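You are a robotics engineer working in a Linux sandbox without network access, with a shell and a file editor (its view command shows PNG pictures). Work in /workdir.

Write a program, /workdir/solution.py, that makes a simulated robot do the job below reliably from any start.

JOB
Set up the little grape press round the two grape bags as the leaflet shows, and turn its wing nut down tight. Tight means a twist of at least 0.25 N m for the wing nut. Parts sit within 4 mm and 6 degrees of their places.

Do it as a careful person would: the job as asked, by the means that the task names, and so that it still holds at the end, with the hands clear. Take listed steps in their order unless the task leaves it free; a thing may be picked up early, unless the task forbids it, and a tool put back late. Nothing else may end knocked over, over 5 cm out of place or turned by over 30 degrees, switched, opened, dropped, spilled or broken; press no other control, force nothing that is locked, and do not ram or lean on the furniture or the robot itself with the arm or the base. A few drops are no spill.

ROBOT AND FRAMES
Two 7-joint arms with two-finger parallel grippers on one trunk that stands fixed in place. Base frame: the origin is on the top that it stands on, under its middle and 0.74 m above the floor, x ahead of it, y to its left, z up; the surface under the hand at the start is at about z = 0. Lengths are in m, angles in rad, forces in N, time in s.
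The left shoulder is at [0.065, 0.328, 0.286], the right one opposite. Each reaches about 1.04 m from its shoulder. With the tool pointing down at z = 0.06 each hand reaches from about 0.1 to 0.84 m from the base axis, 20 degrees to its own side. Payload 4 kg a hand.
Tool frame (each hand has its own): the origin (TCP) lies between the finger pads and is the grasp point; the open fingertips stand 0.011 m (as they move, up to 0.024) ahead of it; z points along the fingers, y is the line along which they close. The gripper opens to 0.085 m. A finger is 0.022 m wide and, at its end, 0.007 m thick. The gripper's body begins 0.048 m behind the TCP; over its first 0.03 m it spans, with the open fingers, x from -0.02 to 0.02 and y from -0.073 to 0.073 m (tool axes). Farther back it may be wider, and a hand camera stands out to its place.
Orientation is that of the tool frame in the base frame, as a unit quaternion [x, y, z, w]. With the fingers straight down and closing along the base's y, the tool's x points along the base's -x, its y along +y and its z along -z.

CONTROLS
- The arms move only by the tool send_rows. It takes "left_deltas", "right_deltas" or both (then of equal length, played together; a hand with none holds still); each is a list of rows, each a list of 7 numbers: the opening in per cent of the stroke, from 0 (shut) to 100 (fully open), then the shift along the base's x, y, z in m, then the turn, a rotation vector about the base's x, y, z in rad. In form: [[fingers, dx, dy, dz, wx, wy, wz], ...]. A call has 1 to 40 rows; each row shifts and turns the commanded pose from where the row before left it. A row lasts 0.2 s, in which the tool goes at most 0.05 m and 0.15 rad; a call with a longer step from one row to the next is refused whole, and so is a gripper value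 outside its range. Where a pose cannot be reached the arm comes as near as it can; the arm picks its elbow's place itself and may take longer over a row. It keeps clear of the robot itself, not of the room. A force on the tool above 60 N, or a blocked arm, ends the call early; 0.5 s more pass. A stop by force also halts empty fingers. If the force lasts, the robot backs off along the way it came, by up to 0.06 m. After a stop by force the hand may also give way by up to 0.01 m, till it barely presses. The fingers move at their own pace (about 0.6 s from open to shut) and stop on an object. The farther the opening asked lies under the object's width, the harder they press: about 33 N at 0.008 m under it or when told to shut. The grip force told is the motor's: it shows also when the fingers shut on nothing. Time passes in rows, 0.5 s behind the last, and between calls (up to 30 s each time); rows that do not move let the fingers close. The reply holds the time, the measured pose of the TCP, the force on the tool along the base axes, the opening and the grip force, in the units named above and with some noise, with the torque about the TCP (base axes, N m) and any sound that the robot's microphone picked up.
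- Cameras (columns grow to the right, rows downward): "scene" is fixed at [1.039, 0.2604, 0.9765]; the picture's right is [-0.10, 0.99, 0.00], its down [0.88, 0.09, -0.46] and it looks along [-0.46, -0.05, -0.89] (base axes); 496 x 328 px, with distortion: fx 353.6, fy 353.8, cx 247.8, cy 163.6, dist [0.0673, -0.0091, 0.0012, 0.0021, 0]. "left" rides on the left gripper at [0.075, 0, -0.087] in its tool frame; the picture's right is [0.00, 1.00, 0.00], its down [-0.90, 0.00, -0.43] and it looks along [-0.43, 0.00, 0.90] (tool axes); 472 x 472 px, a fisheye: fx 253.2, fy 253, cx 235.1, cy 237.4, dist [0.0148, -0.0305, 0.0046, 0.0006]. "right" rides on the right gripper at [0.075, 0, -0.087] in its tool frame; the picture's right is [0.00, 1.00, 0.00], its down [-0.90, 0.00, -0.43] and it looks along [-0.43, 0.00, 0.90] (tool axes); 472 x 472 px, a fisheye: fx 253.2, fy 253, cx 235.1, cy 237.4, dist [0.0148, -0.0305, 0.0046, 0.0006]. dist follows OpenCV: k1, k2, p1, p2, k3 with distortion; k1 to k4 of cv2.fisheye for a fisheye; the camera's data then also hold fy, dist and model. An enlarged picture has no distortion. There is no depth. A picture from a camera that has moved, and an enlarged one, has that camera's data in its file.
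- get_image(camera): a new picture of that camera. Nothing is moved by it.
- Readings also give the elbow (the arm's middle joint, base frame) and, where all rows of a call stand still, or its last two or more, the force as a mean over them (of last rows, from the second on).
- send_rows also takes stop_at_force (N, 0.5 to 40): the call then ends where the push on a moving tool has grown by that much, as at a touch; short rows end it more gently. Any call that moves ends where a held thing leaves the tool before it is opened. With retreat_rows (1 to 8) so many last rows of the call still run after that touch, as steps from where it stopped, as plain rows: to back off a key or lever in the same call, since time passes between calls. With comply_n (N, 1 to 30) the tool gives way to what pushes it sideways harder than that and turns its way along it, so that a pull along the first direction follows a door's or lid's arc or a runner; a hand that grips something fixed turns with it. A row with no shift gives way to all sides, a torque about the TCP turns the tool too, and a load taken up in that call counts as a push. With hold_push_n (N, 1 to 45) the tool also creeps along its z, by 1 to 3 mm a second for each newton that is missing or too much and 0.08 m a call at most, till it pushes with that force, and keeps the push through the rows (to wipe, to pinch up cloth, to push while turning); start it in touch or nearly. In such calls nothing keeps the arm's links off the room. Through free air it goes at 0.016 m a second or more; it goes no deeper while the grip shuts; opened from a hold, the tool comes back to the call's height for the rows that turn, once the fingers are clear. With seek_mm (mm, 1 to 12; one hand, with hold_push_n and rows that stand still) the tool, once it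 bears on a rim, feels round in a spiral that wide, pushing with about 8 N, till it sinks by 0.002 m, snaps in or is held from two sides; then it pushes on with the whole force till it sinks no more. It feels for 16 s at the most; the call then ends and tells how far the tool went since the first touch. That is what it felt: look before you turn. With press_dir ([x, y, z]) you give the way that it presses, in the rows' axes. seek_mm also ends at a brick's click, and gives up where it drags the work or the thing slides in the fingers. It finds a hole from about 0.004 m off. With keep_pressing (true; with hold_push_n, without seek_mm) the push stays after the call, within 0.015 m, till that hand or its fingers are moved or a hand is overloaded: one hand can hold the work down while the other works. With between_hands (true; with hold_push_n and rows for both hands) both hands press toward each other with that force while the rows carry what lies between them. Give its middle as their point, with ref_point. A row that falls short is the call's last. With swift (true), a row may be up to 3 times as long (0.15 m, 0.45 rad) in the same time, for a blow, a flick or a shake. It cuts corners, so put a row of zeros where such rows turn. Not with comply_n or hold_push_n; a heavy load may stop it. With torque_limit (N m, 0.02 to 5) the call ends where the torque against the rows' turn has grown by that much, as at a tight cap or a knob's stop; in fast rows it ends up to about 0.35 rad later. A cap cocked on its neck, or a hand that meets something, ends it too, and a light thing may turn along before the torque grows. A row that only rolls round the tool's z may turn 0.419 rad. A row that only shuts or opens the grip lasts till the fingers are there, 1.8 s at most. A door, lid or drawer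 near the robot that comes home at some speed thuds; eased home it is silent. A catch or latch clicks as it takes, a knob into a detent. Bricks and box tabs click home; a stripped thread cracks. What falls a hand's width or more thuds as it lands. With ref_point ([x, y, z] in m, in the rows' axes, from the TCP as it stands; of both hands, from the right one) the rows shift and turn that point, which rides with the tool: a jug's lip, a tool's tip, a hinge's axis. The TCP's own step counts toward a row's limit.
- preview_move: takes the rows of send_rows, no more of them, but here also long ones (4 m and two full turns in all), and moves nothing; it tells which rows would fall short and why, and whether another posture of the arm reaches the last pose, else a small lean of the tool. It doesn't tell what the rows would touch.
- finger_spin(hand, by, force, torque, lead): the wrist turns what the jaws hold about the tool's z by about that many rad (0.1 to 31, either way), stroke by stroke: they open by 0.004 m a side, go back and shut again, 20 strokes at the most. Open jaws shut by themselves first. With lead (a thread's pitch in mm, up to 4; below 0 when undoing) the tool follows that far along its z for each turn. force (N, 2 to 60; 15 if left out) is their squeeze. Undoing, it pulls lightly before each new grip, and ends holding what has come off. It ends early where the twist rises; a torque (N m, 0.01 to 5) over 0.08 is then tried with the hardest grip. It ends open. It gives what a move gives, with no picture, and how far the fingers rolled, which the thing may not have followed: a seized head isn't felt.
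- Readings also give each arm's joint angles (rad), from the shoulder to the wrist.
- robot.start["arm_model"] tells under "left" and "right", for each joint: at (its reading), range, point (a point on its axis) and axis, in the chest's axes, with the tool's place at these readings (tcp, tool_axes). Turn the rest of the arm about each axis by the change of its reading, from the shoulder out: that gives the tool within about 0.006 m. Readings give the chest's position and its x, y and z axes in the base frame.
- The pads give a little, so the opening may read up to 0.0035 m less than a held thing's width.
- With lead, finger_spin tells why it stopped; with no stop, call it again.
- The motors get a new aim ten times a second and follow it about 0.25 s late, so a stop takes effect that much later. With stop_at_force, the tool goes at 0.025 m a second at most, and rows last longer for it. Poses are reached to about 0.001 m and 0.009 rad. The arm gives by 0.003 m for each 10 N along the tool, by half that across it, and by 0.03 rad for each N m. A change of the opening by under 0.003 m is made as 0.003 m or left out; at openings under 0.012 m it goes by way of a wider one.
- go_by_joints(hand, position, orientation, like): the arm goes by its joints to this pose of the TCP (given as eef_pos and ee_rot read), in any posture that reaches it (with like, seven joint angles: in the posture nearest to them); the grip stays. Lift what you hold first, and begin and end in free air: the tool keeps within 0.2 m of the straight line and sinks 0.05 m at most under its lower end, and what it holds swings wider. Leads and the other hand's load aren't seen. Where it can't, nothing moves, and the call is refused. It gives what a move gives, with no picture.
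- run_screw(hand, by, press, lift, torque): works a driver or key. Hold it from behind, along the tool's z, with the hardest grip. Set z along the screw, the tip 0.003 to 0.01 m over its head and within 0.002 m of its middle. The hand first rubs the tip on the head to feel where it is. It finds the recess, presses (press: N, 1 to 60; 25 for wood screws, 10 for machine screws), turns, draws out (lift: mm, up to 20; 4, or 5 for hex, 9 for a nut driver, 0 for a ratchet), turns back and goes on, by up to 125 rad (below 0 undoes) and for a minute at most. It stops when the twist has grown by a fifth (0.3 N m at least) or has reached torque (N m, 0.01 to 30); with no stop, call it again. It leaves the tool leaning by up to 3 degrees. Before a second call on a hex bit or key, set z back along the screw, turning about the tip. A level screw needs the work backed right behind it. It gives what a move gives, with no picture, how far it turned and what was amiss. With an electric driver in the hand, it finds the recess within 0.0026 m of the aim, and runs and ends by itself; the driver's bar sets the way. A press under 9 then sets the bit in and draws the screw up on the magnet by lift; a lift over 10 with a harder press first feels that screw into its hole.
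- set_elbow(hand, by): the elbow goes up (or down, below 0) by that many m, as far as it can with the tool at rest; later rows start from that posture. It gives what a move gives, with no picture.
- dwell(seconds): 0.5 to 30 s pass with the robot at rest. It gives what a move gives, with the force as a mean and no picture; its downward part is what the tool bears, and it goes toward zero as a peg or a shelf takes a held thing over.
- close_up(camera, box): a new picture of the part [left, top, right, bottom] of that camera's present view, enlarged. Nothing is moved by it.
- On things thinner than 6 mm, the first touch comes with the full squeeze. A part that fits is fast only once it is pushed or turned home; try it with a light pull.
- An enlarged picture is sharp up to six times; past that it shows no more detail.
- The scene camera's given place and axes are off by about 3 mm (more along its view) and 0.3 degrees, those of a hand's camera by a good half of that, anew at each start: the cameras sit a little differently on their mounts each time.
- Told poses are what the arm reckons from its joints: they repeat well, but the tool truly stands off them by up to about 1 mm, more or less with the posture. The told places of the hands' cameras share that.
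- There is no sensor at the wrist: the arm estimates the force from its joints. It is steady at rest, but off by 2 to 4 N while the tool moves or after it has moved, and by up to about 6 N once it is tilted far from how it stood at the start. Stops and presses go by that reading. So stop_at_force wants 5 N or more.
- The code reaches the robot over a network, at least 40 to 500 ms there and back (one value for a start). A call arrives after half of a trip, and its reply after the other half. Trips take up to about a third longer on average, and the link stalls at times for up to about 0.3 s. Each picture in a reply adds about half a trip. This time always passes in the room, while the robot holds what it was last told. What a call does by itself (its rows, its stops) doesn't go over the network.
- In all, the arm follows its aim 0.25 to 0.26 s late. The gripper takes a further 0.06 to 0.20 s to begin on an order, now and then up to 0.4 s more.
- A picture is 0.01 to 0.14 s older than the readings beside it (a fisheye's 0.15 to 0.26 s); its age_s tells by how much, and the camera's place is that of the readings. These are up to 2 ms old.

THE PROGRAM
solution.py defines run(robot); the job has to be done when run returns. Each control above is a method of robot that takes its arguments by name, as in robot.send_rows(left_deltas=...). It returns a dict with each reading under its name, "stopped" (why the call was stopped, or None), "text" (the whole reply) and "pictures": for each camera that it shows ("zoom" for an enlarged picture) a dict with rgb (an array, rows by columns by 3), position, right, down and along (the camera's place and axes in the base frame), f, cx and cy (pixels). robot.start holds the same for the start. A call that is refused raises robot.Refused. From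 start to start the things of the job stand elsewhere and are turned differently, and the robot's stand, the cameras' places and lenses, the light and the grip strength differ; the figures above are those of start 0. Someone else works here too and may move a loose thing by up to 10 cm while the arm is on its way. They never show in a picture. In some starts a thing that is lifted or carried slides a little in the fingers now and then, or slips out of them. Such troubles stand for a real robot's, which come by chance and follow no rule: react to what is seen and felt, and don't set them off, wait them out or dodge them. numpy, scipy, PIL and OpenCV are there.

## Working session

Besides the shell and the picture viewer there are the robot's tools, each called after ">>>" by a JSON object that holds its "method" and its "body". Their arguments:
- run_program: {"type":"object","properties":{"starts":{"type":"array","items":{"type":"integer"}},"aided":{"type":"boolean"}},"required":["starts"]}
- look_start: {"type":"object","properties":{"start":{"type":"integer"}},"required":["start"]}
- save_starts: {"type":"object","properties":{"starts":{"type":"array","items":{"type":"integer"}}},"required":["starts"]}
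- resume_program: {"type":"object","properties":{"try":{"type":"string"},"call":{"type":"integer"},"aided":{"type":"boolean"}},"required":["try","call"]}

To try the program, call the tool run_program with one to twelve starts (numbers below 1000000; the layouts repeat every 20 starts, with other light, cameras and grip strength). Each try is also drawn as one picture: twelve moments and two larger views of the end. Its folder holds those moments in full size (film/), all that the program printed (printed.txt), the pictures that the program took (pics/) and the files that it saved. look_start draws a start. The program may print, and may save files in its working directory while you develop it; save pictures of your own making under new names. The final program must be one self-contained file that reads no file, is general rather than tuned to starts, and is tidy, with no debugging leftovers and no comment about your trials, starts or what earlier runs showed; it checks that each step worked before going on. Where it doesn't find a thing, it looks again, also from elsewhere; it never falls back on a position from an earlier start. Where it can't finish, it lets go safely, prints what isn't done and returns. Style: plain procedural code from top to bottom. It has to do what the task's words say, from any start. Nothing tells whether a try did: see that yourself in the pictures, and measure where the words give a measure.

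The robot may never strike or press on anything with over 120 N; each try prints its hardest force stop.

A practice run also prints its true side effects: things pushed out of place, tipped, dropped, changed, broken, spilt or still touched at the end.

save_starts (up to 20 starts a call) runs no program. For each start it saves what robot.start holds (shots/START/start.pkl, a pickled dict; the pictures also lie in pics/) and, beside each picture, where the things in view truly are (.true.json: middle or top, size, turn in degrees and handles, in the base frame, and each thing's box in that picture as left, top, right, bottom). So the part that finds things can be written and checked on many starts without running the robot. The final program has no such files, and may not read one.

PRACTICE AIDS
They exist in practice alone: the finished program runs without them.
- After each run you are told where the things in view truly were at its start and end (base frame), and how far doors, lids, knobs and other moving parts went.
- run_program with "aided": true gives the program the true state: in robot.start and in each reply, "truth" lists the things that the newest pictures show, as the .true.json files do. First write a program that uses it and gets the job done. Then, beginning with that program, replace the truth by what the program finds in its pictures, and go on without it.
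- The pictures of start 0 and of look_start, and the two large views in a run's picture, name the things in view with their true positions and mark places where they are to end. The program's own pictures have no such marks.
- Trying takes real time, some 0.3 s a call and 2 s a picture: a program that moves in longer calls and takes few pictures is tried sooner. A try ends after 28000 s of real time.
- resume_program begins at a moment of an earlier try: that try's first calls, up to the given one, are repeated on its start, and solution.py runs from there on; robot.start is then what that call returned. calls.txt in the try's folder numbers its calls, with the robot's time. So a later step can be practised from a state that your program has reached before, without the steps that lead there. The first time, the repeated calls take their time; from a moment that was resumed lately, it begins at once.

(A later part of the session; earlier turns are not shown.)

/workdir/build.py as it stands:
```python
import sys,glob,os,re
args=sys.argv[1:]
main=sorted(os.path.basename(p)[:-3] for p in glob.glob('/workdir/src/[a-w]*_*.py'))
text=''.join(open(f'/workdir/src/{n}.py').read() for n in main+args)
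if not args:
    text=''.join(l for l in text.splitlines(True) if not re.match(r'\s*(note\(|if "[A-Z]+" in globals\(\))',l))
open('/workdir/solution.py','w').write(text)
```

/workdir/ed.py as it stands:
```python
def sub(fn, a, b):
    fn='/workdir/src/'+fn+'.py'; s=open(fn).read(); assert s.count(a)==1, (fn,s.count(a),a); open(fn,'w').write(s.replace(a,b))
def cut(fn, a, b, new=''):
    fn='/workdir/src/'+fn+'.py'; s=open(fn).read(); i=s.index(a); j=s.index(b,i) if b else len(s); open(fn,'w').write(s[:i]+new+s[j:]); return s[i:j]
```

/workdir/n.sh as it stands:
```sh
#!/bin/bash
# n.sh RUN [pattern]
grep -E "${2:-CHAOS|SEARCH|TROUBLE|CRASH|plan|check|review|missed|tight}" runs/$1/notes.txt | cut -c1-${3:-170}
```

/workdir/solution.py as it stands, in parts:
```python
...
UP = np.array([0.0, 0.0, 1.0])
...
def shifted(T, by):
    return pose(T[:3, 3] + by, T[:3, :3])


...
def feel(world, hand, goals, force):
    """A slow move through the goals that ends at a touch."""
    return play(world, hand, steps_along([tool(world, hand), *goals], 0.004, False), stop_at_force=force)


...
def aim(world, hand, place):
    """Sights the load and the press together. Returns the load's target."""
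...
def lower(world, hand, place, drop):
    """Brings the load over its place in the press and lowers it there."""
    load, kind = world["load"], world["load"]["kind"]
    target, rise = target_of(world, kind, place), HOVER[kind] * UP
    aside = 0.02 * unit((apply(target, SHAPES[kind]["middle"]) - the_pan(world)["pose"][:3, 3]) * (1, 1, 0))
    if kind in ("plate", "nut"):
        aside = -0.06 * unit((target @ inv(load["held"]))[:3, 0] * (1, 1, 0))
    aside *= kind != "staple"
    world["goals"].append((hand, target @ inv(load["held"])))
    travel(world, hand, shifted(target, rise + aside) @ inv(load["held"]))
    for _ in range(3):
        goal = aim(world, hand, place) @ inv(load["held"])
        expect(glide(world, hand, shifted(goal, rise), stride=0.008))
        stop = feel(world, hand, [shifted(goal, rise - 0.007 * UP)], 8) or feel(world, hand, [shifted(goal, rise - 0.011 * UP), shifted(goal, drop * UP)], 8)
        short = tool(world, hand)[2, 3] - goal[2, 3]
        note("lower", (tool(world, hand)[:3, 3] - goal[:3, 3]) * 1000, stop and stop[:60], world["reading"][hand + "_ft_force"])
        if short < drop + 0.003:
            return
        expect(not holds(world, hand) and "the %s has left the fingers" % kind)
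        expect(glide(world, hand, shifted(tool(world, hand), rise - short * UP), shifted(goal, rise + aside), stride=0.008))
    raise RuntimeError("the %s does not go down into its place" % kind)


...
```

>>> {"method": "run_program", "body": {"starts": [62,63,64], "aided": true}}

```text
start 62: the program ran to its end; ended at 600 s after 215 calls; force stops 0; side effects: none; picture: runs/025_start62/film.png
truly, at the start (base frame, m): press pan middle [0.305, 0.293, 0.105], turned 97.0 degrees; basket half middle [0.105, 0.074, 0.05], turned -89.0 degrees; staple middle [0.48, 0.258, 0.033], turned 180.0 degrees; grape bag middle [0.267, 0.095, 0.025], turned 75.0 degrees; press board middle [0.292, -0.074, 0.015], turned -99.0 degrees; press block middle [0.426, 0.085, 0.011], turned -107.0 degrees; press block middle [0.403, -0.065, 0.011], turned 36.0 degrees; basket half middle [0.155, 0.527, 0.05], turned 86.0 degrees; staple middle [0.48, 0.342, 0.033], turned 180.0 degrees; grape bag middle [0.379, 0.534, 0.025], turned 14.0 degrees; press board middle [0.388, 0.675, 0.015], turned 64.0 degrees; press block middle [0.505, 0.442, 0.011], turned -110.0 degrees; press block middle [0.503, 0.678, 0.011], turned -36.0 degrees; thrust plate middle [0.141, -0.132, 0.013], turned -26.0 degrees; wing nut middle [0.211, 0.739, 0.017], turned -29.0 degrees
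truly, at the end (base frame, m): press pan middle [0.305, 0.293, 0.105], turned 97.0 degrees; basket half middle [0.332, 0.295, 0.09], turned -84.0 degrees; staple middle [0.19, 0.402, 0.005], turned 19.0 degrees; grape bag middle [0.322, 0.296, 0.065], turned 97.0 degrees; press board middle [0.292, -0.074, 0.015], turned -99.0 degrees; press block middle [0.426, 0.085, 0.011], turned -107.0 degrees; press block middle [0.403, -0.065, 0.011], turned 36.0 degrees; basket half middle [0.254, 0.288, 0.09], turned 96.0 degrees; staple middle [0.301, 0.207, 0.128], turned -87.0 degrees; grape bag middle [0.264, 0.288, 0.065], turned -83.0 degrees; press board middle [0.388, 0.675, 0.015], turned 64.0 degrees; press block middle [0.505, 0.442, 0.011], turned -110.0 degrees; press block middle [0.503, 0.678, 0.011], turned -36.0 degrees; thrust plate middle [0.141, -0.132, 0.013], turned -26.0 degrees; wing nut middle [0.211, 0.739, 0.017], turned -29.0 degrees; leaflet middle [0.001, 0.654, 0.133], turned 90.0 degrees
Trouble: chaos drop
Trouble: the staple cannot be gripped where it lies
Trouble: the staple cannot be gripped where it lies
Trouble: the staple cannot be gripped where it lies
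Trouble: the staple cannot be gripped where it lies
Not done: staple (1), board (2), block (2), block (2), plate (1), nut (1).

start 63: the program ran to its end; ended at 1370 s after 538 calls; force stops 1, the hardest at 82 N; side effects: grape plate was dropped, not set down; grape nut was dropped, not set down; grape staple1 was dropped, not set down; picture: runs/025_start63/film.png
truly, at the start (base frame, m): press pan middle [0.377, 0.201, 0.105], turned -134.0 degrees; basket half middle [0.134, 0.116, 0.05], turned -128.0 degrees; staple middle [0.522, -0.016, 0.033], turned 135.0 degrees; grape bag middle [0.27, 0.045, 0.025], turned -85.0 degrees; press board middle [0.312, -0.145, 0.015], turned 128.0 degrees; press block middle [0.358, -0.048, 0.011], turned 165.0 degrees; press block middle [0.219, -0.3, 0.011], turned -103.0 degrees; basket half middle [0.49, 0.38, 0.05], turned 138.0 degrees; staple middle [0.581, 0.044, 0.033], turned 135.0 degrees; grape bag middle [0.614, 0.247, 0.025], turned -154.0 degrees; press board middle [0.7, 0.349, 0.015], turned 116.0 degrees; press block middle [0.622, 0.466, 0.011], turned -129.0 degrees; press block middle [0.83, 0.415, 0.011], turned -38.0 degrees; thrust plate middle [0.142, -0.206, 0.013], turned 1.0 degrees; wing nut middle [0.689, 0.595, 0.017], turned -58.0 degrees; leaflet middle [0.353, 0.575, 0.133], turned 48.0 degrees
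truly, at the end (base frame, m): press pan middle [0.377, 0.201, 0.105], turned -134.0 degrees; basket half middle [0.414, 0.167, 0.09], turned -134.0 degrees; staple middle [0.327, 0.132, 0.128], turned -130.0 degrees; press board middle [0.363, 0.214, 0.105], turned 46.0 degrees; press block middle [0.363, 0.173, 0.131], turned -45.0 degrees; press block middle [0.407, 0.173, 0.153], turned -133.0 degrees; basket half middle [0.358, 0.219, 0.09], turned 46.0 degrees; staple middle [0.445, 0.253, 0.128], turned -131.0 degrees; press board middle [0.409, 0.17, 0.105], turned -134.0 degrees; press block middle [0.406, 0.213, 0.131], turned 136.0 degrees; press block middle [0.367, 0.214, 0.153], turned 46.0 degrees; thrust plate middle [0.386, 0.192, 0.177], turned 95.0 degrees; wing nut middle [0.538, 0.455, 0.017], turned -81.0 degrees; leaflet middle [0.353, 0.575, 0.133], turned 48.0 degrees
Trouble: chaos drop
Trouble: the staple does not go down into its place
Trouble: the staple is not where it was
Trouble: stopped in row 33 (left hand): the force on the tool passed its limit at 82 N (the readings are from after the stop); the commanded pose is now the measured one
Trouble: chaos drop
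Trouble: stopped in row 17 (left hand): the held thing left the tool; the commanded pose is now the measured one
Trouble: chaos drop
Trouble: chaos drop
Trouble: the nut cannot be gripped where it lies
Trouble: the nut cannot be gripped where it lies
Trouble: the nut cannot be gripped where it lies
Trouble: the nut cannot be gripped where it lies
Not done: nut (1).

start 64: the program ran to its end; ended at 1278 s after 412 calls; force stops 0; side effects: none; picture: runs/025_start64/film.png
truly, at the start (base frame, m): press pan middle [0.474, 0.111, 0.105], turned 39.0 degrees; basket half middle [0.165, 0.058, 0.05], turned -162.0 degrees; staple middle [0.557, -0.051, 0.033], turned 135.0 degrees; grape bag middle [0.329, -0.093, 0.025], turned -85.0 degrees; press board middle [0.208, -0.148, 0.015], turned 46.0 degrees; press block middle [0.515, -0.126, 0.011], turned -83.0 degrees; press block middle [0.427, -0.183, 0.011], turned 108.0 degrees; basket half middle [0.568, 0.393, 0.05], turned 48.0 degrees; staple middle [0.617, 0.008, 0.033], turned 135.0 degrees; grape bag middle [0.681, 0.204, 0.025], turned 84.0 degrees; press board middle [0.678, 0.341, 0.015], turned 38.0 degrees; press block middle [0.712, 0.049, 0.011], turned 43.0 degrees; press block middle [0.795, 0.315, 0.011], turned 122.0 degrees; thrust plate middle [0.018, -0.149, 0.013], turned -87.0 degrees; wing nut middle [0.744, 0.521, 0.017], turned -58.0 degrees; leaflet middle [0.432, 0.505, 0.133], turned 45.0 degrees
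truly, at the end (base frame, m): press pan middle [0.474, 0.111, 0.105], turned 39.0 degrees; basket half middle [0.313, -0.252, 0.05], turned 0.0 degrees; staple middle [0.508, 0.308, 0.005], turned -150.0 degrees; grape bag middle [0.326, -0.036, 0.025], turned -150.0 degrees; press board middle [0.208, -0.148, 0.015], turned 46.0 degrees; press block middle [0.515, -0.126, 0.011], turned -83.0 degrees; press block middle [0.427, -0.183, 0.011], turned 108.0 degrees; basket half middle [0.205, 0.103, 0.05], turned 0.0 degrees; staple middle [0.425, 0.083, 0.057], turned 39.0 degrees; grape bag middle [0.428, -0.063, 0.025], turned 0.0 degrees; press board middle [0.678, 0.341, 0.015], turned 38.0 degrees; press block middle [0.712, 0.049, 0.011], turned 43.0 degrees; press block middle [0.795, 0.315, 0.011], turned 122.0 degrees; thrust plate middle [0.018, -0.149, 0.013], turned -87.0 degrees; wing nut middle [0.744, 0.521, 0.017], turned -58.0 degrees
Trouble: chaos drop
Trouble: the staple cannot be gripped where it lies
Trouble: the staple cannot be gripped where it lies
Trouble: the staple cannot be gripped where it lies
Trouble: the staple is not where it was
Trouble: the staple cannot be gripped where it lies
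Trouble: the staple cannot be gripped where it lies
Trouble: the staple cannot be gripped where it lies
Trouble: the staple cannot be gripped where it lies
Trouble: the staple cannot be gripped where it lies
Trouble: the staple cannot be gripped where it lies
Trouble: the staple cannot be gripped where it lies
Not done: bag (2), half (2), staple (2), board (2), block (2), block (2), plate (1), nut (1).
```

```bash
cd /workdir && for r in 62 64; do ./n.sh 025_start$r "CHAOS|SEARCH|TROUBLE|CRASH|plan|missed|tight" 150 | grep -A22 "CHAOS staple"; echo; done; ./n.sh 025_start63 "CHAOS|SEARCH|TROUBLE|CRASH|plan|missed|tight|lower|load|grip" 170 | grep -A30 "CHAOS staple"; ./n.sh 025_start63 "SEARCH nut" 150
```

```text
[147] CHAOS staple ('press', (0, 0, 0), 0.0)
[150] TROUBLE chaos drop [0.252, 0.395, 0.261]
[158] SEARCH staple 0.89 [0.19, 0.401, 0.005] 87 [([0.19, 0.402, 0.005], 19.0, 90), ([0.301, 0.207, 0.128], -87.0, 0)]
[158] TROUBLE the staple cannot be gripped where it lies [0.252, 0.39, 0.276]
[166] SEARCH staple 0.91 [0.19, 0.401, 0.005] 89 [([0.19, 0.402, 0.005], 19.0, 90), ([0.301, 0.207, 0.128], -87.0, 0)]
[166] TROUBLE the staple cannot be gripped where it lies [0.25, 0.401, 0.277]
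[174] SEARCH staple 0.9 [0.19, 0.401, 0.005] 87 [([0.19, 0.402, 0.005], 19.0, 90), ([0.301, 0.207, 0.128], -87.0, 0)]
[194] TROUBLE the staple cannot be gripped where it lies [0.247, -0.095, 0.395]
[204] SEARCH staple 0.92 [0.19, 0.401, 0.004] 87 [([0.19, 0.402, 0.005], 19.0, 90), ([0.301, 0.207, 0.128], -87.0, 0)]
[204] TROUBLE the staple cannot be gripped where it lies [0.249, 0.401, 0.277]
[212] SEARCH staple 0.92 [0.19, 0.401, 0.005] 89 [([0.19, 0.402, 0.005], 19.0, 90), ([0.301, 0.207, 0.128], -87.0, 0)]

[153] CHAOS staple ('press', (0, 0, 0), 0.0)
[156] TROUBLE chaos drop [0.428, 0.078, 0.265]
[166] SEARCH staple 0.8 [0.429, 0.087, 0.065] 52 [([0.532, 0.173, 0.128], 36.0, 0), ([0.429, 0.088, 0.064], 64.0, 52)]
[166] TROUBLE the staple cannot be gripped where it lies [0.427, 0.078, 0.316]
[176] SEARCH staple 0.8 [0.429, 0.087, 0.065] 53 [([0.532, 0.173, 0.128], 36.0, 0), ([0.429, 0.088, 0.064], 64.0, 52)]
[176] TROUBLE the staple cannot be gripped where it lies [0.429, 0.087, 0.277]
[186] SEARCH staple 0.79 [0.429, 0.087, 0.065] 53 [([0.532, 0.173, 0.128], 36.0, 0), ([0.429, 0.088, 0.064], 64.0, 52)]
[205] plan staple left 11.3 [0.532, 0.172, 0.099] 0.054 [-0.012, 0.676, 0.072, 0.005, -0.841, -2.501] True
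[224] TROUBLE the staple cannot be gripped where it lies [0.529, 0.32, 0.106]
[232] SEARCH staple 0.8 [0.429, 0.087, 0.065] 53 [([0.508, 0.308, 0.005], -150.0, 90), ([0.429, 0.088, 0.064], 63.0, 52)]
[232] plan half left 1.1 [0.465, 0.119, 0.039] 0.04 [-0.796, 0.468, 0.142, 0.0, 0.407, -1.842] True
[248] plan half left 1.1 [0.466, 0.121, 0.038] 0.04 [-0.153, 0.448, 0.142, 0.004, 0.411, 0.973] True
[263] plan staple right 14.8 [0.439, 0.066, 0.048] 0.064 [1.148, 0.373, 0.033, -0.708, -0.24, 0.454] True
[269] TROUBLE the staple is not where it was [0.411, 0.085, 0.127]
[279] SEARCH staple 0.85 [0.424, 0.083, 0.057] 90 [([0.508, 0.308, 0.005], -150.0, 90), ([0.425, 0.083, 0.057], 39.0, 90)]
[279] TROUBLE the staple cannot be gripped where it lies [0.429, 0.089, 0.276]
[287] SEARCH staple 0.85 [0.424, 0.082, 0.058] 90 [([0.508, 0.308, 0.005], -150.0, 90), ([0.425, 0.083, 0.057], 39.0, 90)]
[287] TROUBLE the staple cannot be gripped where it lies [0.425, 0.082, 0.276]
[295] SEARCH staple 0.84 [0.424, 0.082, 0.058] 90 [([0.508, 0.308, 0.005], -150.0, 90), ([0.425, 0.083, 0.057], 39.0, 90)]
[313] plan bag left 2.8 [0.484, 0.096, 0.04] 0.049 [-0.764, 0.451, 0.092, -0.001, 0.316, -1.712] True
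[331] plan bag left 1.6 [0.448, 0.144, 0.04] 0.054 [-0.275, 0.479, 0.098, 0.001, 0.209, 0.932] True
[346] TROUBLE the staple cannot be gripped where it lies [0.455, -0.063, 0.121]
[354] SEARCH staple 0.82 [0.424, 0.083, 0.056] 89 [([0.508, 0.308, 0.005], -150.0, 90), ([0.425, 0.083, 0.057], 39.0, 90)]

[143] CHAOS staple ('press', (0, 0, 0), 0.0)
[146] TROUBLE chaos drop [0.422, 0.283, 0.265]
[154] SEARCH staple 0.88 [0.472, 0.342, 0.005] 88 [([0.327, 0.132, 0.128], -133.0, 0), ([0.473, 0.342, 0.005], -119.0, 90)]
[154] plan staple left 12.7 [0.486, 0.367, 0.005] 0.054 [-0.026, 0.438, 0.051, 0.101, 0.032, 1.101] True
[161] grip 0.034 27.1 [0.0, 0.004]
[163] load staple 0.95 231 1 [0.201, 0.882] [0.036, -0.459, 0.107] [-1.946, 0.148, 0.11] w 0.034
[165] load staple 0.96 230 1 [-0.298, 0.626] [-0.342, 0.769, -0.137] [-0.886, 0.751, -0.154] w 0.034
[169] plan staple left 11.1 [0.533, 0.33, 0.005] 0.054 [0.405, 0.295, -0.006, 0.0, -0.628, -0.929] False
[176] grip 0.034 26.6 [0.0, 0.005]
[178] load staple 0.96 200 1 [-0.94, 1.132] [-0.733, -0.044, -0.421] [0.074, 1.582, 0.098] w 0.034
[182] load staple 0.98 220 1 [0.078, 4.599] [-2.647, -0.117, 3.762] [0.209, 4.662, -0.227] w 0.034
[185] lower [-0.519, -0.177, 7.977] stopped in row 9 (left hand): the force on the tool changed  [-1.9, -0.5, -0.2]
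[188] load staple 1.0 209 1 [-0.312, 0.734] [-0.204, 0.005, -0.055] [-0.183, 1.607, -0.183] w 0.034
[191] lower [0.018, -0.669, 9.55] stopped in row 9 (left hand): the force on the tool changed  [-2.5, -0.8, 1.8]
[194] load staple 1.0 218 1 [-0.124, 0.373] [-0.056, -0.299, 0.006] [0.427, -0.307, 0.139] w 0.034
[197] lower [-0.563, -0.935, 8.125] stopped in row 9 (left hand): the force on the tool changed  [-2.8, -1.7, -2.1]
[198] TROUBLE the staple does not go down into its place [0.465, 0.277, 0.188]
[201] load staple 1.0 214 1 [0.053, -3.851] [2.312, 0.257, -3.081] [-0.205, -2.74, -0.103] w 0.034
[207] plan staple left 12.6 [0.481, -0.094, 0.005] 0.054 [-1.186, 0.583, -0.006, -0.0, 0.628, -1.432] False
[212] TROUBLE the staple is not where it was [0.438, -0.119, 0.062]
[223] SEARCH staple 0.89 [0.406, -0.102, 0.005] 90 [([0.328, 0.133, 0.128], -132.0, 0), ([0.406, -0.101, 0.005], -149.0, 90)]
[223] plan staple left 12.4 [0.43, -0.088, 0.005] 0.046 [-1.304, 0.577, -0.026, -0.061, 0.725, -1.349] False
[233] grip 0.034 26.8 [0.001, 0.006]
[235] load staple 1.0 109 1 [-0.632, -1.147] [-0.383, 0.765, -0.349] [0.154, -0.493, -0.467] w 0.034
[238] load staple 1.0 116 1 [-0.28, 0.663] [-0.288, 0.16, -0.196] [0.154, 0.008, 0.203] w 0.034
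[241] lower [-0.25, -0.975, -0.04] None [-2.0, -0.2, 0.2]
[245] plan board left 4.3 [0.728, 0.365, 0.0] 0.04 [0.16, 0.613, 0.058, 0.0, 0.209, 1.869] False
[253] grip 0.02 27.4 [0.001, 0.002]
[255] load board 0.97 218 1 [-0.094, 1.155] [-0.397, 0.353, -0.004] [-0.617, 0.309, -0.227] w 0.02
[255] CHAOS board ('press', (0, 0, 0), 0.0)
[256] TROUBLE stopped in row 33 (left hand): the force on the tool passed its limit at 82 N (the readings are from after the stop); the commanded pose is now the measured
[484] SEARCH nut 0.75 [0.537, 0.455, 0.017] 90 [([0.538, 0.455, 0.017], -81.0, 90)]
[492] SEARCH nut 0.74 [0.537, 0.455, 0.018] 90 [([0.538, 0.455, 0.017], -81.0, 90)]
[500] SEARCH nut 0.75 [0.537, 0.455, 0.017] 90 [([0.538, 0.455, 0.017], -81.0, 90)]
[528] SEARCH nut 0.75 [0.537, 0.455, 0.017] 89 [([0.538, 0.455, 0.017], -81.0, 90)]
[536] SEARCH nut 0.76 [0.538, 0.455, 0.018] 84 [([0.538, 0.455, 0.017], -81.0, 90)]
```

```bash
cd /workdir && ls runs/025_start63 | grep -v view; cut -c1-150 runs/025_start63/printed.txt | head -5; grep -l "truly" -r runs/025_start63 --include=*.txt --include=*.json | head -3; python - <<'E'
from ed import *
sub('i_work','''    for _ in range(3):
        goal = aim(''','''    for force in (8, 12, 16):
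        goal = aim(''')
sub('i_work','''        stop = feel(world, hand, [shifted(goal, rise - 0.007 * UP)], 8) or feel(world, hand, [shifted(goal, rise - 0.011 * UP), shifted(goal, drop * UP)], 8)
''','''        if not feel(world, hand, [shifted(goal, rise - 0.007 * UP)], 8):
            feel(world, hand, [shifted(goal, rise - 0.011 * UP), shifted(goal, drop * UP)], force)
''')
sub('i_work','stop and stop[:60], world["reading"][hand + "_ft_force"])','world["reading"]["stopped"] and world["reading"]["stopped"][:40], world["reading"][hand + "_ft_force"])')
E
python build.py x_dev && python -c "import ast;ast.parse(open('solution.py').read())"
```

```text
calls.txt
film
film.png
notes.txt
pics
printed.txt
solution.py
Trouble: chaos drop
Trouble: the staple does not go down into its place
Trouble: the staple is not where it was
Trouble: stopped in row 33 (left hand): the force on the tool passed its limit at 82 N (the readings are from after the stop); the commanded pose is n
Trouble: chaos drop
```

>>> {"method": "run_program", "body": {"starts": [65,66,67,68,70,71,72,74,75,77], "aided": true}}

```text
start 65: the program ran to its end; ended at 1153 s after 469 calls; force stops 0; side effects: none; picture: runs/026_start65/film.png
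truly, at the start (base frame, m): press pan middle [0.399, 0.136, 0.105], turned -132.0 degrees; basket half middle [0.174, 0.033, 0.05], turned -153.0 degrees; staple middle [0.522, -0.086, 0.033], turned 135.0 degrees; grape bag middle [0.252, -0.075, 0.025], turned 34.0 degrees; press board middle [0.357, -0.192, 0.015], turned 133.0 degrees; press block middle [0.329, -0.005, 0.011], turned -45.0 degrees; press block middle [0.486, -0.021, 0.011], turned -122.0 degrees; basket half middle [0.538, 0.37, 0.05], turned 62.0 degrees; staple middle [0.581, -0.027, 0.033], turned 135.0 degrees; grape bag middle [0.716, 0.431, 0.025], turned -164.0 degrees; press board middle [0.76, 0.322, 0.015], turned -111.0 degrees; press block middle [0.662, 0.151, 0.011], turned 152.0 degrees; press block middle [0.802, 0.198, 0.011], turned -105.0 degrees; thrust plate middle [-0.074, -0.181, 0.013], turned -159.0 degrees; wing nut middle [0.647, 0.541, 0.017], turned -89.0 degrees; leaflet middle [0.375, 0.518, 0.133], turned 49.0 degrees
truly, at the end (base frame, m): press pan middle [0.399, 0.136, 0.105], turned -132.0 degrees; basket half middle [0.437, 0.102, 0.09], turned -131.0 degrees; staple middle [0.463, 0.192, 0.128], turned -134.0 degrees; press board middle [0.385, 0.148, 0.105], turned 49.0 degrees; press block middle [0.428, 0.108, 0.153], turned -132.0 degrees; press block middle [0.391, 0.105, 0.131], turned -41.0 degrees; basket half middle [0.38, 0.154, 0.09], turned 49.0 degrees; staple middle [0.353, 0.064, 0.128], turned -134.0 degrees; press board middle [0.432, 0.107, 0.105], turned -131.0 degrees; press block middle [0.427, 0.151, 0.131], turned 139.0 degrees; press block middle [0.386, 0.147, 0.153], turned 48.0 degrees; thrust plate middle [0.408,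 0.129, 0.177], turned 67.0 degrees; wing nut middle [0.408, 0.128, 0.207], turned 5.0 degrees; leaflet middle [0.375, 0.518, 0.133], turned 49.0 degrees
Trouble: stopped in row 8 (right hand): the held thing left the tool; the commanded pose is now the measured one
The press is set up and its wing nut is tight.

start 66: the program ran to its end; ended at 1364 s after 528 calls; force stops 0; side effects: none; picture: runs/026_start66/film.png
truly, at the start (base frame, m): press pan middle [0.363, 0.289, 0.105], turned 178.0 degrees; basket half middle [0.266, 0.048, 0.05], turned -83.0 degrees; staple middle [0.58, 0.258, 0.033], turned 180.0 degrees; grape bag middle [0.419, 0.087, 0.025], turned -122.0 degrees; press board middle [0.461, -0.05, 0.015], turned 97.0 degrees; press block middle [0.533, 0.174, 0.011], turned -50.0 degrees; press block middle [0.574, -0.002, 0.011], turned -125.0 degrees; basket half middle [0.318, 0.658, 0.05], turned -90.0 degrees; staple middle [0.58, 0.342, 0.033], turned 180.0 degrees; grape bag middle [0.418, 0.519, 0.025], turned -123.0 degrees; press board middle [0.489, 0.655, 0.015], turned -91.0 degrees; press block middle [0.582, 0.481, 0.011], turned 52.0 degrees; press block middle [0.618, 0.633, 0.011], turned -96.0 degrees; thrust plate middle [0.198, -0.138, 0.013], turned -83.0 degrees; wing nut middle [0.393, 0.817, 0.017], turned 128.0 degrees
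truly, at the end (base frame, m): press pan middle [0.363, 0.289, 0.105], turned 178.0 degrees; basket half middle [0.366, 0.316, 0.09], turned -3.0 degrees; staple middle [0.448, 0.272, 0.128], turned 177.0 degrees; press board middle [0.364, 0.309, 0.105], turned -2.0 degrees; press block middle [0.365, 0.306, 0.153], turned -3.0 degrees; press block middle [0.392, 0.278, 0.131], turned -91.0 degrees; basket half middle [0.361, 0.237, 0.09], turned 177.0 degrees; staple middle [0.279, 0.281, 0.128], turned 179.0 degrees; press board middle [0.362, 0.246, 0.105], turned 177.0 degrees; press block middle [0.335, 0.279, 0.131], turned -93.0 degrees; press block middle [0.365, 0.248, 0.152], turned 177.0 degrees; thrust plate middle [0.363, 0.276, 0.177], turned 95.0 degrees; wing nut middle [0.363, 0.277, 0.207], turned 127.0 degrees; leaflet middle [0.073, 0.629, 0.133], turned 92.0 degrees; back board middle [0.3, -0.895, 0.07], turned 90.0 degrees
The press is set up and its wing nut is tight.

start 67: the program ran to its end; ended at 1346 s after 531 calls; force stops 0; side effects: none; picture: runs/026_start67/film.png
truly, at the start (base frame, m): press pan middle [0.258, 0.287, 0.105], turned 94.0 degrees; basket half middle [0.198, 0.045, 0.05], turned -107.0 degrees; staple middle [0.48, 0.258, 0.033], turned 180.0 degrees; grape bag middle [0.455, 0.084, 0.025], turned 26.0 degrees; press board middle [0.347, -0.079, 0.015], turned 142.0 degrees; press block middle [0.515, -0.069, 0.011], turned -94.0 degrees; press block middle [0.347, 0.066, 0.011], turned 90.0 degrees; basket half middle [0.169, 0.547, 0.05], turned 93.0 degrees; staple middle [0.48, 0.342, 0.033], turned 180.0 degrees; grape bag middle [0.358, 0.469, 0.025], turned 71.0 degrees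; press board middle [0.41, 0.644, 0.015], turned -105.0 degrees; press block middle [0.483, 0.491, 0.011], turned 72.0 degrees; press block middle [0.276, 0.538, 0.011], turned -70.0 degrees; thrust plate middle [0.075, -0.16, 0.013], turned 31.0 degrees; wing nut middle [0.189, 0.774, 0.017], turned 173.0 degrees
truly, at the end (base frame, m): press pan middle [0.258, 0.287, 0.105], turned 94.0 degrees; basket half middle [0.207, 0.284, 0.09], turned 93.0 degrees; staple middle [0.24, 0.371, 0.128], turned -87.0 degrees; press board middle [0.278, 0.287, 0.105], turned -86.0 degrees; press block middle [0.247, 0.315, 0.131], turned -176.0 degrees; press block middle [0.248, 0.257, 0.131], turned -176.0 degrees; basket half middle [0.285, 0.289, 0.09], turned -86.0 degrees; staple middle [0.251, 0.202, 0.128], turned 94.0 degrees; press board middle [0.215, 0.283, 0.105], turned 94.0 degrees; press block middle [0.217, 0.283, 0.153], turned -85.0 degrees; press block middle [0.276, 0.288, 0.153], turned -86.0 degrees; thrust plate middle [0.247, 0.286, 0.177], turned 5.0 degrees; wing nut middle [0.246, 0.286, 0.207], turned 55.0 degrees; leaflet middle [-0.026, 0.608, 0.133], turned 93.0 degrees; back board middle [0.2, -0.895, 0.07], turned 90.0 degrees; side board middle [0.25, -0.895, 0.053], turned 90.0 degrees
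The press is set up and its wing nut is tight.

start 68: the program ran to its end; ended at 1358 s after 528 calls; force stops 0; side effects: none; picture: runs/026_start68/film.png
truly, at the start (base frame, m): press pan middle [0.389, 0.177, 0.105], turned -47.0 degrees; basket half middle [0.156, 0.08, 0.05], turned -3.0 degrees; staple middle [0.522, -0.016, 0.033], turned 135.0 degrees; grape bag middle [0.43, -0.006, 0.025], turned -125.0 degrees; press board middle [0.195, -0.173, 0.015], turned -136.0 degrees; press block middle [0.301, -0.073, 0.011], turned -18.0 degrees; press block middle [0.316, -0.23, 0.011], turned 27.0 degrees; basket half middle [0.554, 0.406, 0.05], turned 41.0 degrees; staple middle [0.581, 0.044, 0.033], turned 135.0 degrees; grape bag middle [0.597, 0.26, 0.025], turned 153.0 degrees; press board middle [0.729, 0.334, 0.015], turned -92.0 degrees; press block middle [0.683, 0.191, 0.011], turned 60.0 degrees; press block middle [0.843, 0.433, 0.011], turned 101.0 degrees; thrust plate middle [-0.036, -0.137, 0.013], turned 33.0 degrees; wing nut middle [0.541, 0.537, 0.017], turned 40.0 degrees; leaflet middle [0.348, 0.598, 0.133], turned 43.0 degrees
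truly, at the end (base frame, m): press pan middle [0.389, 0.178, 0.105], turned -47.0 degrees; basket half middle [0.426, 0.214, 0.09], turned -46.0 degrees; staple middle [0.34, 0.247, 0.128], turned -44.0 degrees; press board middle [0.376, 0.164, 0.105], turned 133.0 degrees; press block middle [0.38, 0.209, 0.131], turned 44.0 degrees; press block middle [0.42, 0.206, 0.153], turned 133.0 degrees; basket half middle [0.37, 0.159, 0.09], turned 133.0 degrees; staple middle [0.456, 0.125, 0.128], turned 135.0 degrees; press board middle [0.421, 0.208, 0.105], turned -47.0 degrees; press block middle [0.418, 0.165, 0.131], turned 44.0 degrees; press block middle [0.378, 0.166, 0.153], turned -47.0 degrees; thrust plate middle [0.399, 0.187, 0.177], turned -96.0 degrees; wing nut middle [0.399, 0.186, 0.207], turned -82.0 degrees; leaflet middle [0.348, 0.598, 0.133], turned 43.0 degrees
The press is set up and its wing nut is tight.

start 70: the program ran to its end; ended at 1397 s after 486 calls; force stops 0; side effects: none; picture: runs/026_start70/film.png
truly, at the start (base frame, m): press pan middle [0.433, 0.067, 0.105], turned 47.0 degrees; basket half middle [0.18, -0.034, 0.05], turned 16.0 degrees; staple middle [0.522, -0.086, 0.033], turned 135.0 degrees; grape bag middle [0.425, -0.16, 0.025], turned 154.0 degrees; press board middle [0.227, -0.238, 0.015], turned -126.0 degrees; press block middle [0.314, -0.173, 0.011], turned 127.0 degrees; press block middle [0.28, -0.329, 0.011], turned 46.0 degrees; basket half middle [0.518, 0.296, 0.05], turned 103.0 degrees; staple middle [0.581, -0.027, 0.033], turned 135.0 degrees; grape bag middle [0.62, 0.166, 0.025], turned 167.0 degrees; press board middle [0.79, 0.403, 0.015], turned 103.0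 degrees; press block middle [0.652, 0.039, 0.011], turned -136.0 degrees; press block middle [0.726, 0.142, 0.011], turned -133.0 degrees; thrust plate middle [-0.047, -0.236, 0.013], turned -90.0 degrees; wing nut middle [0.635, 0.456, 0.017], turned -55.0 degrees
truly, at the end (base frame, m): press pan middle [0.433, 0.067, 0.105], turned 47.0 degrees; basket half middle [0.452, 0.048, 0.09], turned -133.0 degrees; staple middle [0.367, 0.013, 0.128], turned 44.0 degrees; press board middle [0.401, 0.098, 0.105], turned 46.0 degrees; press block middle [0.403, 0.096, 0.153], turned 47.0 degrees; press block middle [0.447, 0.056, 0.153], turned 46.0 degrees; basket half middle [0.397, 0.103, 0.09], turned 47.0 degrees; staple middle [0.483, 0.137, 0.128], turned 44.0 degrees; press board middle [0.447, 0.052, 0.105], turned -133.0 degrees; press block middle [0.444, 0.098, 0.131], turned -43.0 degrees; press block middle [0.404, 0.054, 0.131], turned 136.0 degrees; thrust plate middle [0.424, 0.076, 0.177], turned 96.0 degrees; wing nut middle [0.424, 0.076, 0.207], turned -166.0 degrees; leaflet middle [0.396, 0.518, 0.133], turned 42.0 degrees
Trouble: stopped in row 6 (right hand): the held thing left the tool; the commanded pose is now the measured one
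The press is set up and its wing nut is tight.

start 71: the program ran to its end; ended at 1038 s after 436 calls; force stops 0; side effects: none; picture: runs/026_start71/film.png
truly, at the start (base frame, m): press pan middle [0.426, 0.143, 0.105], turned 44.0 degrees; basket half middle [0.158, 0.138, 0.05], turned -60.0 degrees; staple middle [0.522, -0.016, 0.033], turned 135.0 degrees; grape bag middle [0.321, -0.011, 0.025], turned -94.0 degrees; press board middle [0.23, -0.212, 0.015], turned -122.0 degrees; press block middle [0.413, -0.098, 0.011], turned 81.0 degrees; press block middle [0.172, -0.079, 0.011], turned -37.0 degrees; basket half middle [0.505, 0.399, 0.05], turned 39.0 degrees; staple middle [0.581, 0.044, 0.033], turned 135.0 degrees; grape bag middle [0.613, 0.379, 0.025], turned -131.0 degrees; press board middle [0.719, 0.351, 0.015], turned 31.0 degrees; press block middle [0.521, 0.25, 0.011], turned 131.0 degrees; press block middle [0.695, 0.179, 0.011], turned 20.0 degrees; thrust plate middle [0.001, -0.172, 0.013], turned 35.0 degrees; wing nut middle [0.632, 0.508, 0.017], turned -157.0 degrees; leaflet middle [0.391, 0.58, 0.133], turned 53.0 degrees
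truly, at the end (base frame, m): press pan middle [0.426, 0.143, 0.105], turned 44.0 degrees; basket half middle [0.446, 0.124, 0.09], turned -136.0 degrees; staple middle [0.358, 0.093, 0.128], turned 47.0 degrees; press board middle [0.397, 0.174, 0.105], turned 44.0 degrees; press block middle [0.44, 0.133, 0.153], turned -136.0 degrees; press block middle [0.441, 0.171, 0.131], turned -46.0 degrees; basket half middle [0.391, 0.18, 0.09], turned 44.0 degrees; staple middle [0.48, 0.211, 0.128], turned 46.0 degrees; press board middle [0.44, 0.128, 0.105], turned -136.0 degrees; press block middle [0.398, 0.173, 0.153], turned -137.0 degrees; press block middle [0.397, 0.132, 0.131], turned -46.0 degrees; thrust plate middle [0.419, 0.151, 0.177], turned 160.0 degrees; wing nut middle [0.418, 0.152, 0.207], turned -169.0 degrees; leaflet middle [0.391, 0.58, 0.133], turned 53.0 degrees
The press is set up and its wing nut is tight.

start 72: the program ran to its end; ended at 1291 s after 484 calls; force stops 0; side effects: none; picture: runs/026_start72/film.png
truly, at the start (base frame, m): press pan middle [0.343, 0.315, 0.105], turned 90.0 degrees; basket half middle [0.304, 0.059, 0.05], turned 84.0 degrees; staple middle [0.58, 0.258, 0.033], turned 180.0 degrees; grape bag middle [0.424, 0.089, 0.025], turned 89.0 degrees; press board middle [0.495, -0.065, 0.015], turned -75.0 degrees; press block middle [0.539, 0.117, 0.011], turned 117.0 degrees; press block middle [0.396, -0.219, 0.011], turned -4.0 degrees; basket half middle [0.32, 0.508, 0.05], turned -161.0 degrees; staple middle [0.58, 0.342, 0.033], turned 180.0 degrees; grape bag middle [0.528, 0.563, 0.025], turned -23.0 degrees; press board middle [0.409, 0.708, 0.015], turned 97.0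 degrees; press block middle [0.567, 0.457, 0.011], turned 120.0 degrees; press block middle [0.511, 0.718, 0.011], turned -164.0 degrees; thrust plate middle [0.216, -0.203, 0.013], turned 161.0 degrees; wing nut middle [0.279, 0.758, 0.017], turned 141.0 degrees
truly, at the end (base frame, m): press pan middle [0.343, 0.315, 0.105], turned 90.0 degrees; basket half middle [0.369, 0.316, 0.09], turned -89.0 degrees; staple middle [0.329, 0.4, 0.128], turned -88.0 degrees; press board middle [0.298, 0.314, 0.105], turned 92.0 degrees; press block middle [0.332, 0.287, 0.131], turned 0.0 degrees; press block middle [0.302, 0.315, 0.153], turned 91.0 degrees; basket half middle [0.291, 0.314, 0.09], turned 91.0 degrees; staple middle [0.332, 0.231, 0.128], turned -89.0 degrees; press board middle [0.362, 0.316, 0.105], turned -90.0 degrees; press block middle [0.331, 0.345, 0.131], turned -178.0 degrees; press block middle [0.359, 0.319, 0.153], turned -89.0 degrees; thrust plate middle [0.33, 0.316, 0.177], turned -106.0 degrees; wing nut middle [0.33, 0.315, 0.207], turned 25.0 degrees; leaflet middle [0.066, 0.605, 0.133], turned 92.0 degrees; back board middle [0.3, -0.895, 0.07], turned 90.0 degrees
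The press is set up and its wing nut is tight.

start 74: the program ran to its end; ended at 1261 s after 485 calls; force stops 0; side effects: none; picture: runs/026_start74/film.png
truly, at the start (base frame, m): press pan middle [0.381, 0.177, 0.105], turned 36.0 degrees; basket half middle [0.19, 0.088, 0.05], turned -49.0 degrees; staple middle [0.522, -0.016, 0.033], turned 135.0 degrees; grape bag middle [0.365, -0.05, 0.025], turned 127.0 degrees; press board middle [0.196, -0.293, 0.015], turned 166.0 degrees; press block middle [0.165, -0.127, 0.011], turned 174.0 degrees; press block middle [0.344, -0.202, 0.011], turned -157.0 degrees; basket half middle [0.541, 0.377, 0.05], turned 46.0 degrees; staple middle [0.581, 0.044, 0.033], turned 135.0 degrees; grape bag middle [0.613, 0.257, 0.025], turned 86.0 degrees; press board middle [0.73, 0.358, 0.015], turned -147.0 degrees; press block middle [0.72, 0.156, 0.011], turned -132.0 degrees; press block middle [0.789, 0.267, 0.011], turned -86.0 degrees; thrust plate middle [0.052, -0.168, 0.013], turned 114.0 degrees; wing nut middle [0.69, 0.499, 0.017], turned 46.0 degrees; leaflet middle [0.403, 0.581, 0.133], turned 43.0 degrees
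truly, at the end (base frame, m): press pan middle [0.381, 0.177, 0.105], turned 36.0 degrees; basket half middle [0.397, 0.156, 0.09], turned -143.0 degrees; staple middle [0.306, 0.137, 0.128], turned -145.0 degrees; press board middle [0.356, 0.213, 0.105], turned 35.0 degrees; press block middle [0.392, 0.165, 0.153], turned 34.0 degrees; press block middle [0.398, 0.205, 0.131], turned -54.0 degrees; basket half middle [0.351, 0.219, 0.09], turned 36.0 degrees; staple middle [0.442, 0.237, 0.128], turned -145.0 degrees; press board middle [0.393, 0.162, 0.105], turned -145.0 degrees; press block middle [0.353, 0.169, 0.131], turned -56.0 degrees; press block middle [0.357, 0.209, 0.153], turned 34.0 degrees; thrust plate middle [0.375, 0.188, 0.177], turned -167.0 degrees; wing nut middle [0.374, 0.187, 0.207], turned -31.0 degrees; leaflet middle [0.403, 0.581, 0.133], turned 43.0 degrees
The press is set up and its wing nut is tight.

start 75: the program ran to its end; ended at 1314 s after 479 calls; force stops 0; side effects: none; picture: runs/026_start75/film.png
truly, at the start (base frame, m): press pan middle [0.344, 0.295, 0.105], turned 87.0 degrees; basket half middle [0.3, 0.035, 0.05], turned -87.0 degrees; staple middle [0.58, 0.258, 0.033], turned 180.0 degrees; grape bag middle [0.422, 0.079, 0.025], turned 162.0 degrees; press board middle [0.391, -0.186, 0.015], turned 56.0 degrees; press block middle [0.58, 0.132, 0.011], turned 24.0 degrees; press block middle [0.58, -0.003, 0.011], turned 141.0 degrees; basket half middle [0.318, 0.575, 0.05], turned -65.0 degrees; staple middle [0.58, 0.342, 0.033], turned 180.0 degrees; grape bag middle [0.533, 0.51, 0.025], turned -80.0 degrees; press board middle [0.44, 0.682, 0.015], turned 89.0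 degrees; press block middle [0.51, 0.355, 0.011], turned 99.0 degrees; press block middle [0.556, 0.65, 0.011], turned -128.0 degrees; thrust plate middle [0.248, -0.198, 0.013], turned -55.0 degrees; wing nut middle [0.534, 0.797, 0.017], turned -134.0 degrees
truly, at the end (base frame, m): press pan middle [0.344, 0.295, 0.105], turned 87.0 degrees; basket half middle [0.37, 0.295, 0.09], turned -93.0 degrees; staple middle [0.335, 0.38, 0.128], turned -91.0 degrees; press board middle [0.298, 0.297, 0.105], turned 89.0 degrees; press block middle [0.361, 0.294, 0.153], turned 87.0 degrees; press block middle [0.33, 0.266, 0.131], turned -3.0 degrees; basket half middle [0.292, 0.297, 0.09], turned 87.0 degrees; staple middle [0.327, 0.212, 0.128], turned 91.0 degrees; press board middle [0.364, 0.294, 0.105], turned -93.0 degrees; press block middle [0.302, 0.297, 0.153], turned 88.0 degrees; press block middle [0.335, 0.326, 0.131], turned 177.0 degrees; thrust plate middle [0.332, 0.297, 0.177], turned 32.0 degrees; wing nut middle [0.331, 0.296, 0.207], turned -155.0 degrees; leaflet middle [0.088, 0.641, 0.133], turned 90.0 degrees; back board middle [0.3, -0.895, 0.07], turned 90.0 degrees
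Trouble: stopped in row 15 (left hand): the held thing left the tool; the commanded pose is now the measured one
The press is set up and its wing nut is tight.

start 77: the program ran to its end; ended at 928 s after 412 calls; force stops 0; side effects: none; picture: runs/026_start77/film.png
truly, at the start (base frame, m): press pan middle [0.394, 0.305, 0.105], turned 88.0 degrees; basket half middle [0.228, 0.054, 0.05], turned -5.0 degrees; staple middle [0.58, 0.258, 0.033], turned 180.0 degrees; grape bag middle [0.412, 0.052, 0.025], turned -24.0 degrees; press board middle [0.462, -0.135, 0.015], turned 80.0 degrees; press block middle [0.571, 0.053, 0.011], turned 10.0 degrees; press block middle [0.579, -0.013, 0.011], turned -150.0 degrees; basket half middle [0.26, 0.569, 0.05], turned 84.0 degrees; staple middle [0.58, 0.342, 0.033], turned 180.0 degrees; grape bag middle [0.603, 0.619, 0.025], turned -81.0 degrees; press board middle [0.443, 0.686, 0.015], turned 161.0 degrees; press block middle [0.49, 0.542, 0.011], turned -146.0 degrees; press block middle [0.375, 0.59, 0.011], turned -160.0 degrees; thrust plate middle [0.236, -0.082, 0.013], turned 98.0 degrees; wing nut middle [0.271, 0.75, 0.017], turned 113.0 degrees; leaflet middle [0.071, 0.618, 0.133], turned 88.0 degrees
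truly, at the end (base frame, m): press pan middle [0.394, 0.305, 0.105], turned 88.0 degrees; basket half middle [0.421, 0.305, 0.09], turned -91.0 degrees; staple middle [0.382, 0.39, 0.128], turned -92.0 degrees; press board middle [0.412, 0.305, 0.105], turned -92.0 degrees; press block middle [0.381, 0.335, 0.131], turned -1.0 degrees; press block middle [0.382, 0.277, 0.131], turned 0.0 degrees; basket half middle [0.342, 0.307, 0.09], turned 89.0 degrees; staple middle [0.38, 0.22, 0.128], turned -92.0 degrees; press board middle [0.349, 0.307, 0.105], turned 89.0 degrees; press block middle [0.352, 0.309, 0.153], turned -91.0 degrees; press block middle [0.409, 0.304, 0.153], turned -91.0 degrees; thrust plate middle [0.381, 0.306, 0.177], turned -173.0 degrees; wing nut middle [0.381, 0.305, 0.207], turned 31.0 degrees; leaflet middle [0.071, 0.618, 0.133], turned 88.0 degrees; back board middle [0.3, -0.895, 0.07], turned 90.0 degrees
The press is set up and its wing nut is tight.
```

```bash
cd /workdir && cp -r src bak/src_f && python t_err.py runs/026_start* | python -c "
import sys,re,numpy as np,collections
D=collections.defaultdict(list)
for l in sys.stdin:
    for k,a,b,c,d in re.findall(r'(\w+)\(([-\d.]+),([-\d.]+),([-\d.]+)\|([-\d]+)',l): D[k].append((np.hypot(float(a),float(b)),abs(float(c)),abs(float(d))))
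for k,v in D.items(): v=np.array(v);print(k,len(v),'xy max %.1f mean %.1f z %.0f yaw %.0f'%(v[:,0].max(),v[:,0].mean(),v[:,1].max(),v[:,2].max()))
"; grep -h "twist" runs/026_start*/notes.txt | awk '{printf "%.2f>%.2f ",$3,$4}'; echo; for r in runs/026_start*; do echo $r $(grep -c " plan " $r/notes.txt) stop $(grep " plan " $r/notes.txt | grep -c True) lower $(grep -c " lower " $r/notes.txt) missed $(grep -c missed $r/notes.txt) $(grep SEARCH $r/notes.txt | cut -d' ' -f3,4); done; grep -h " check " runs/026_start*/notes.txt | awk '{if(!($3 in m)||$4<m[$3])m[$3]=$4} END{for(k in m)printf "%s %s; ",k,m[k]}'; grep -h " press " runs/026_start*/notes.txt | awk '{print $3}' | sort -n | head -3;  grep -h " load " runs/026_start*/notes.txt | awk '{print $4,$3}' | sort -n | head -5; grep -h " nut " runs/026_start*/notes.txt | awk '$2=="nut"{print $3}' | sort -n | head -3
```

```text
bag 20 xy max 1.9 mean 1.0 z 0 yaw 1
hal 20 xy max 2.1 mean 1.0 z 0 yaw 1
sta 20 xy max 2.6 mean 1.5 z 0 yaw 4
boa 20 xy max 2.7 mean 1.2 z 0 yaw 2
blo 40 xy max 4.0 mean 1.7 z 1 yaw 2
pla 10 xy max 2.1 mean 1.2 z 1 yaw 0
nut 10 xy max 0.8 mean 0.6 z 0 yaw 0
-0.09>0.20 0.34>0.56 0.35>0.32 0.43>0.77 0.02>0.47 0.12>0.56 0.34>0.59 0.08>0.78 -0.03>-0.04 -0.05>0.02 0.03>0.30 0.12>0.38 0.07>0.39 0.14>0.36 0.04>0.44 0.28>0.48 -0.07>0.30 -0.07>0.34 0.37>0.41 0.03>0.53 0.27>0.72 0.24>0.53 0.16>0.62 0.30>0.87 -0.01>0.19 0.30>0.36 0.28>0.28 0.07>0.57 0.29>0.18 0.12>0.27 0.07>0.60 -0.20>-0.13 0.12>0.36 0.13>0.37 0.04>0.37 0.08>0.43 -0.06>0.48 -0.07>0.14 0.04>0.39 -0.08>0.40 0.32>0.32 0.05>0.49 0.12>0.45 -0.02>0.51 -0.12>0.14 0.02>0.32 -0.21>0.21 -0.03>0.38 -0.09>0.34 0.01>0.61 -0.06>0.38 0.19>0.49 0.30>0.50 0.43>0.58 -0.11>0.55 0.05>0.25 -0.06>0.09 0.02>0.47 0.60>0.50 0.17>0.50 -0.03>0.91 0.19>0.30 0.34>0.58 0.46>0.21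 0.21>0.87 0.21>0.25 0.23>0.77 
runs/026_start65 15 stop 0 lower 15 missed 0 block 0.85
runs/026_start66 16 stop 1 lower 15 missed 0
runs/026_start67 19 stop 1 lower 17 missed 0
runs/026_start68 20 stop 1 lower 19 missed 0
runs/026_start70 17 stop 1 lower 14 missed 0 plate 0.89
runs/026_start71 15 stop 0 lower 14 missed 0
runs/026_start72 16 stop 0 lower 16 missed 0
runs/026_start74 17 stop 1 lower 16 missed 0
runs/026_start75 17 stop 1 lower 14 missed 0 staple 0.87
runs/026_start77 14 stop 0 lower 14 missed 0
bag 0.95; block 0.83; board 0.85; half 0.79; plate 0.85; staple 0.89; 0.64
0.64
0.66
0.68 half
0.69 board
0.74 half
0.74 half
0.75 half
0.95
0.95
0.95
```

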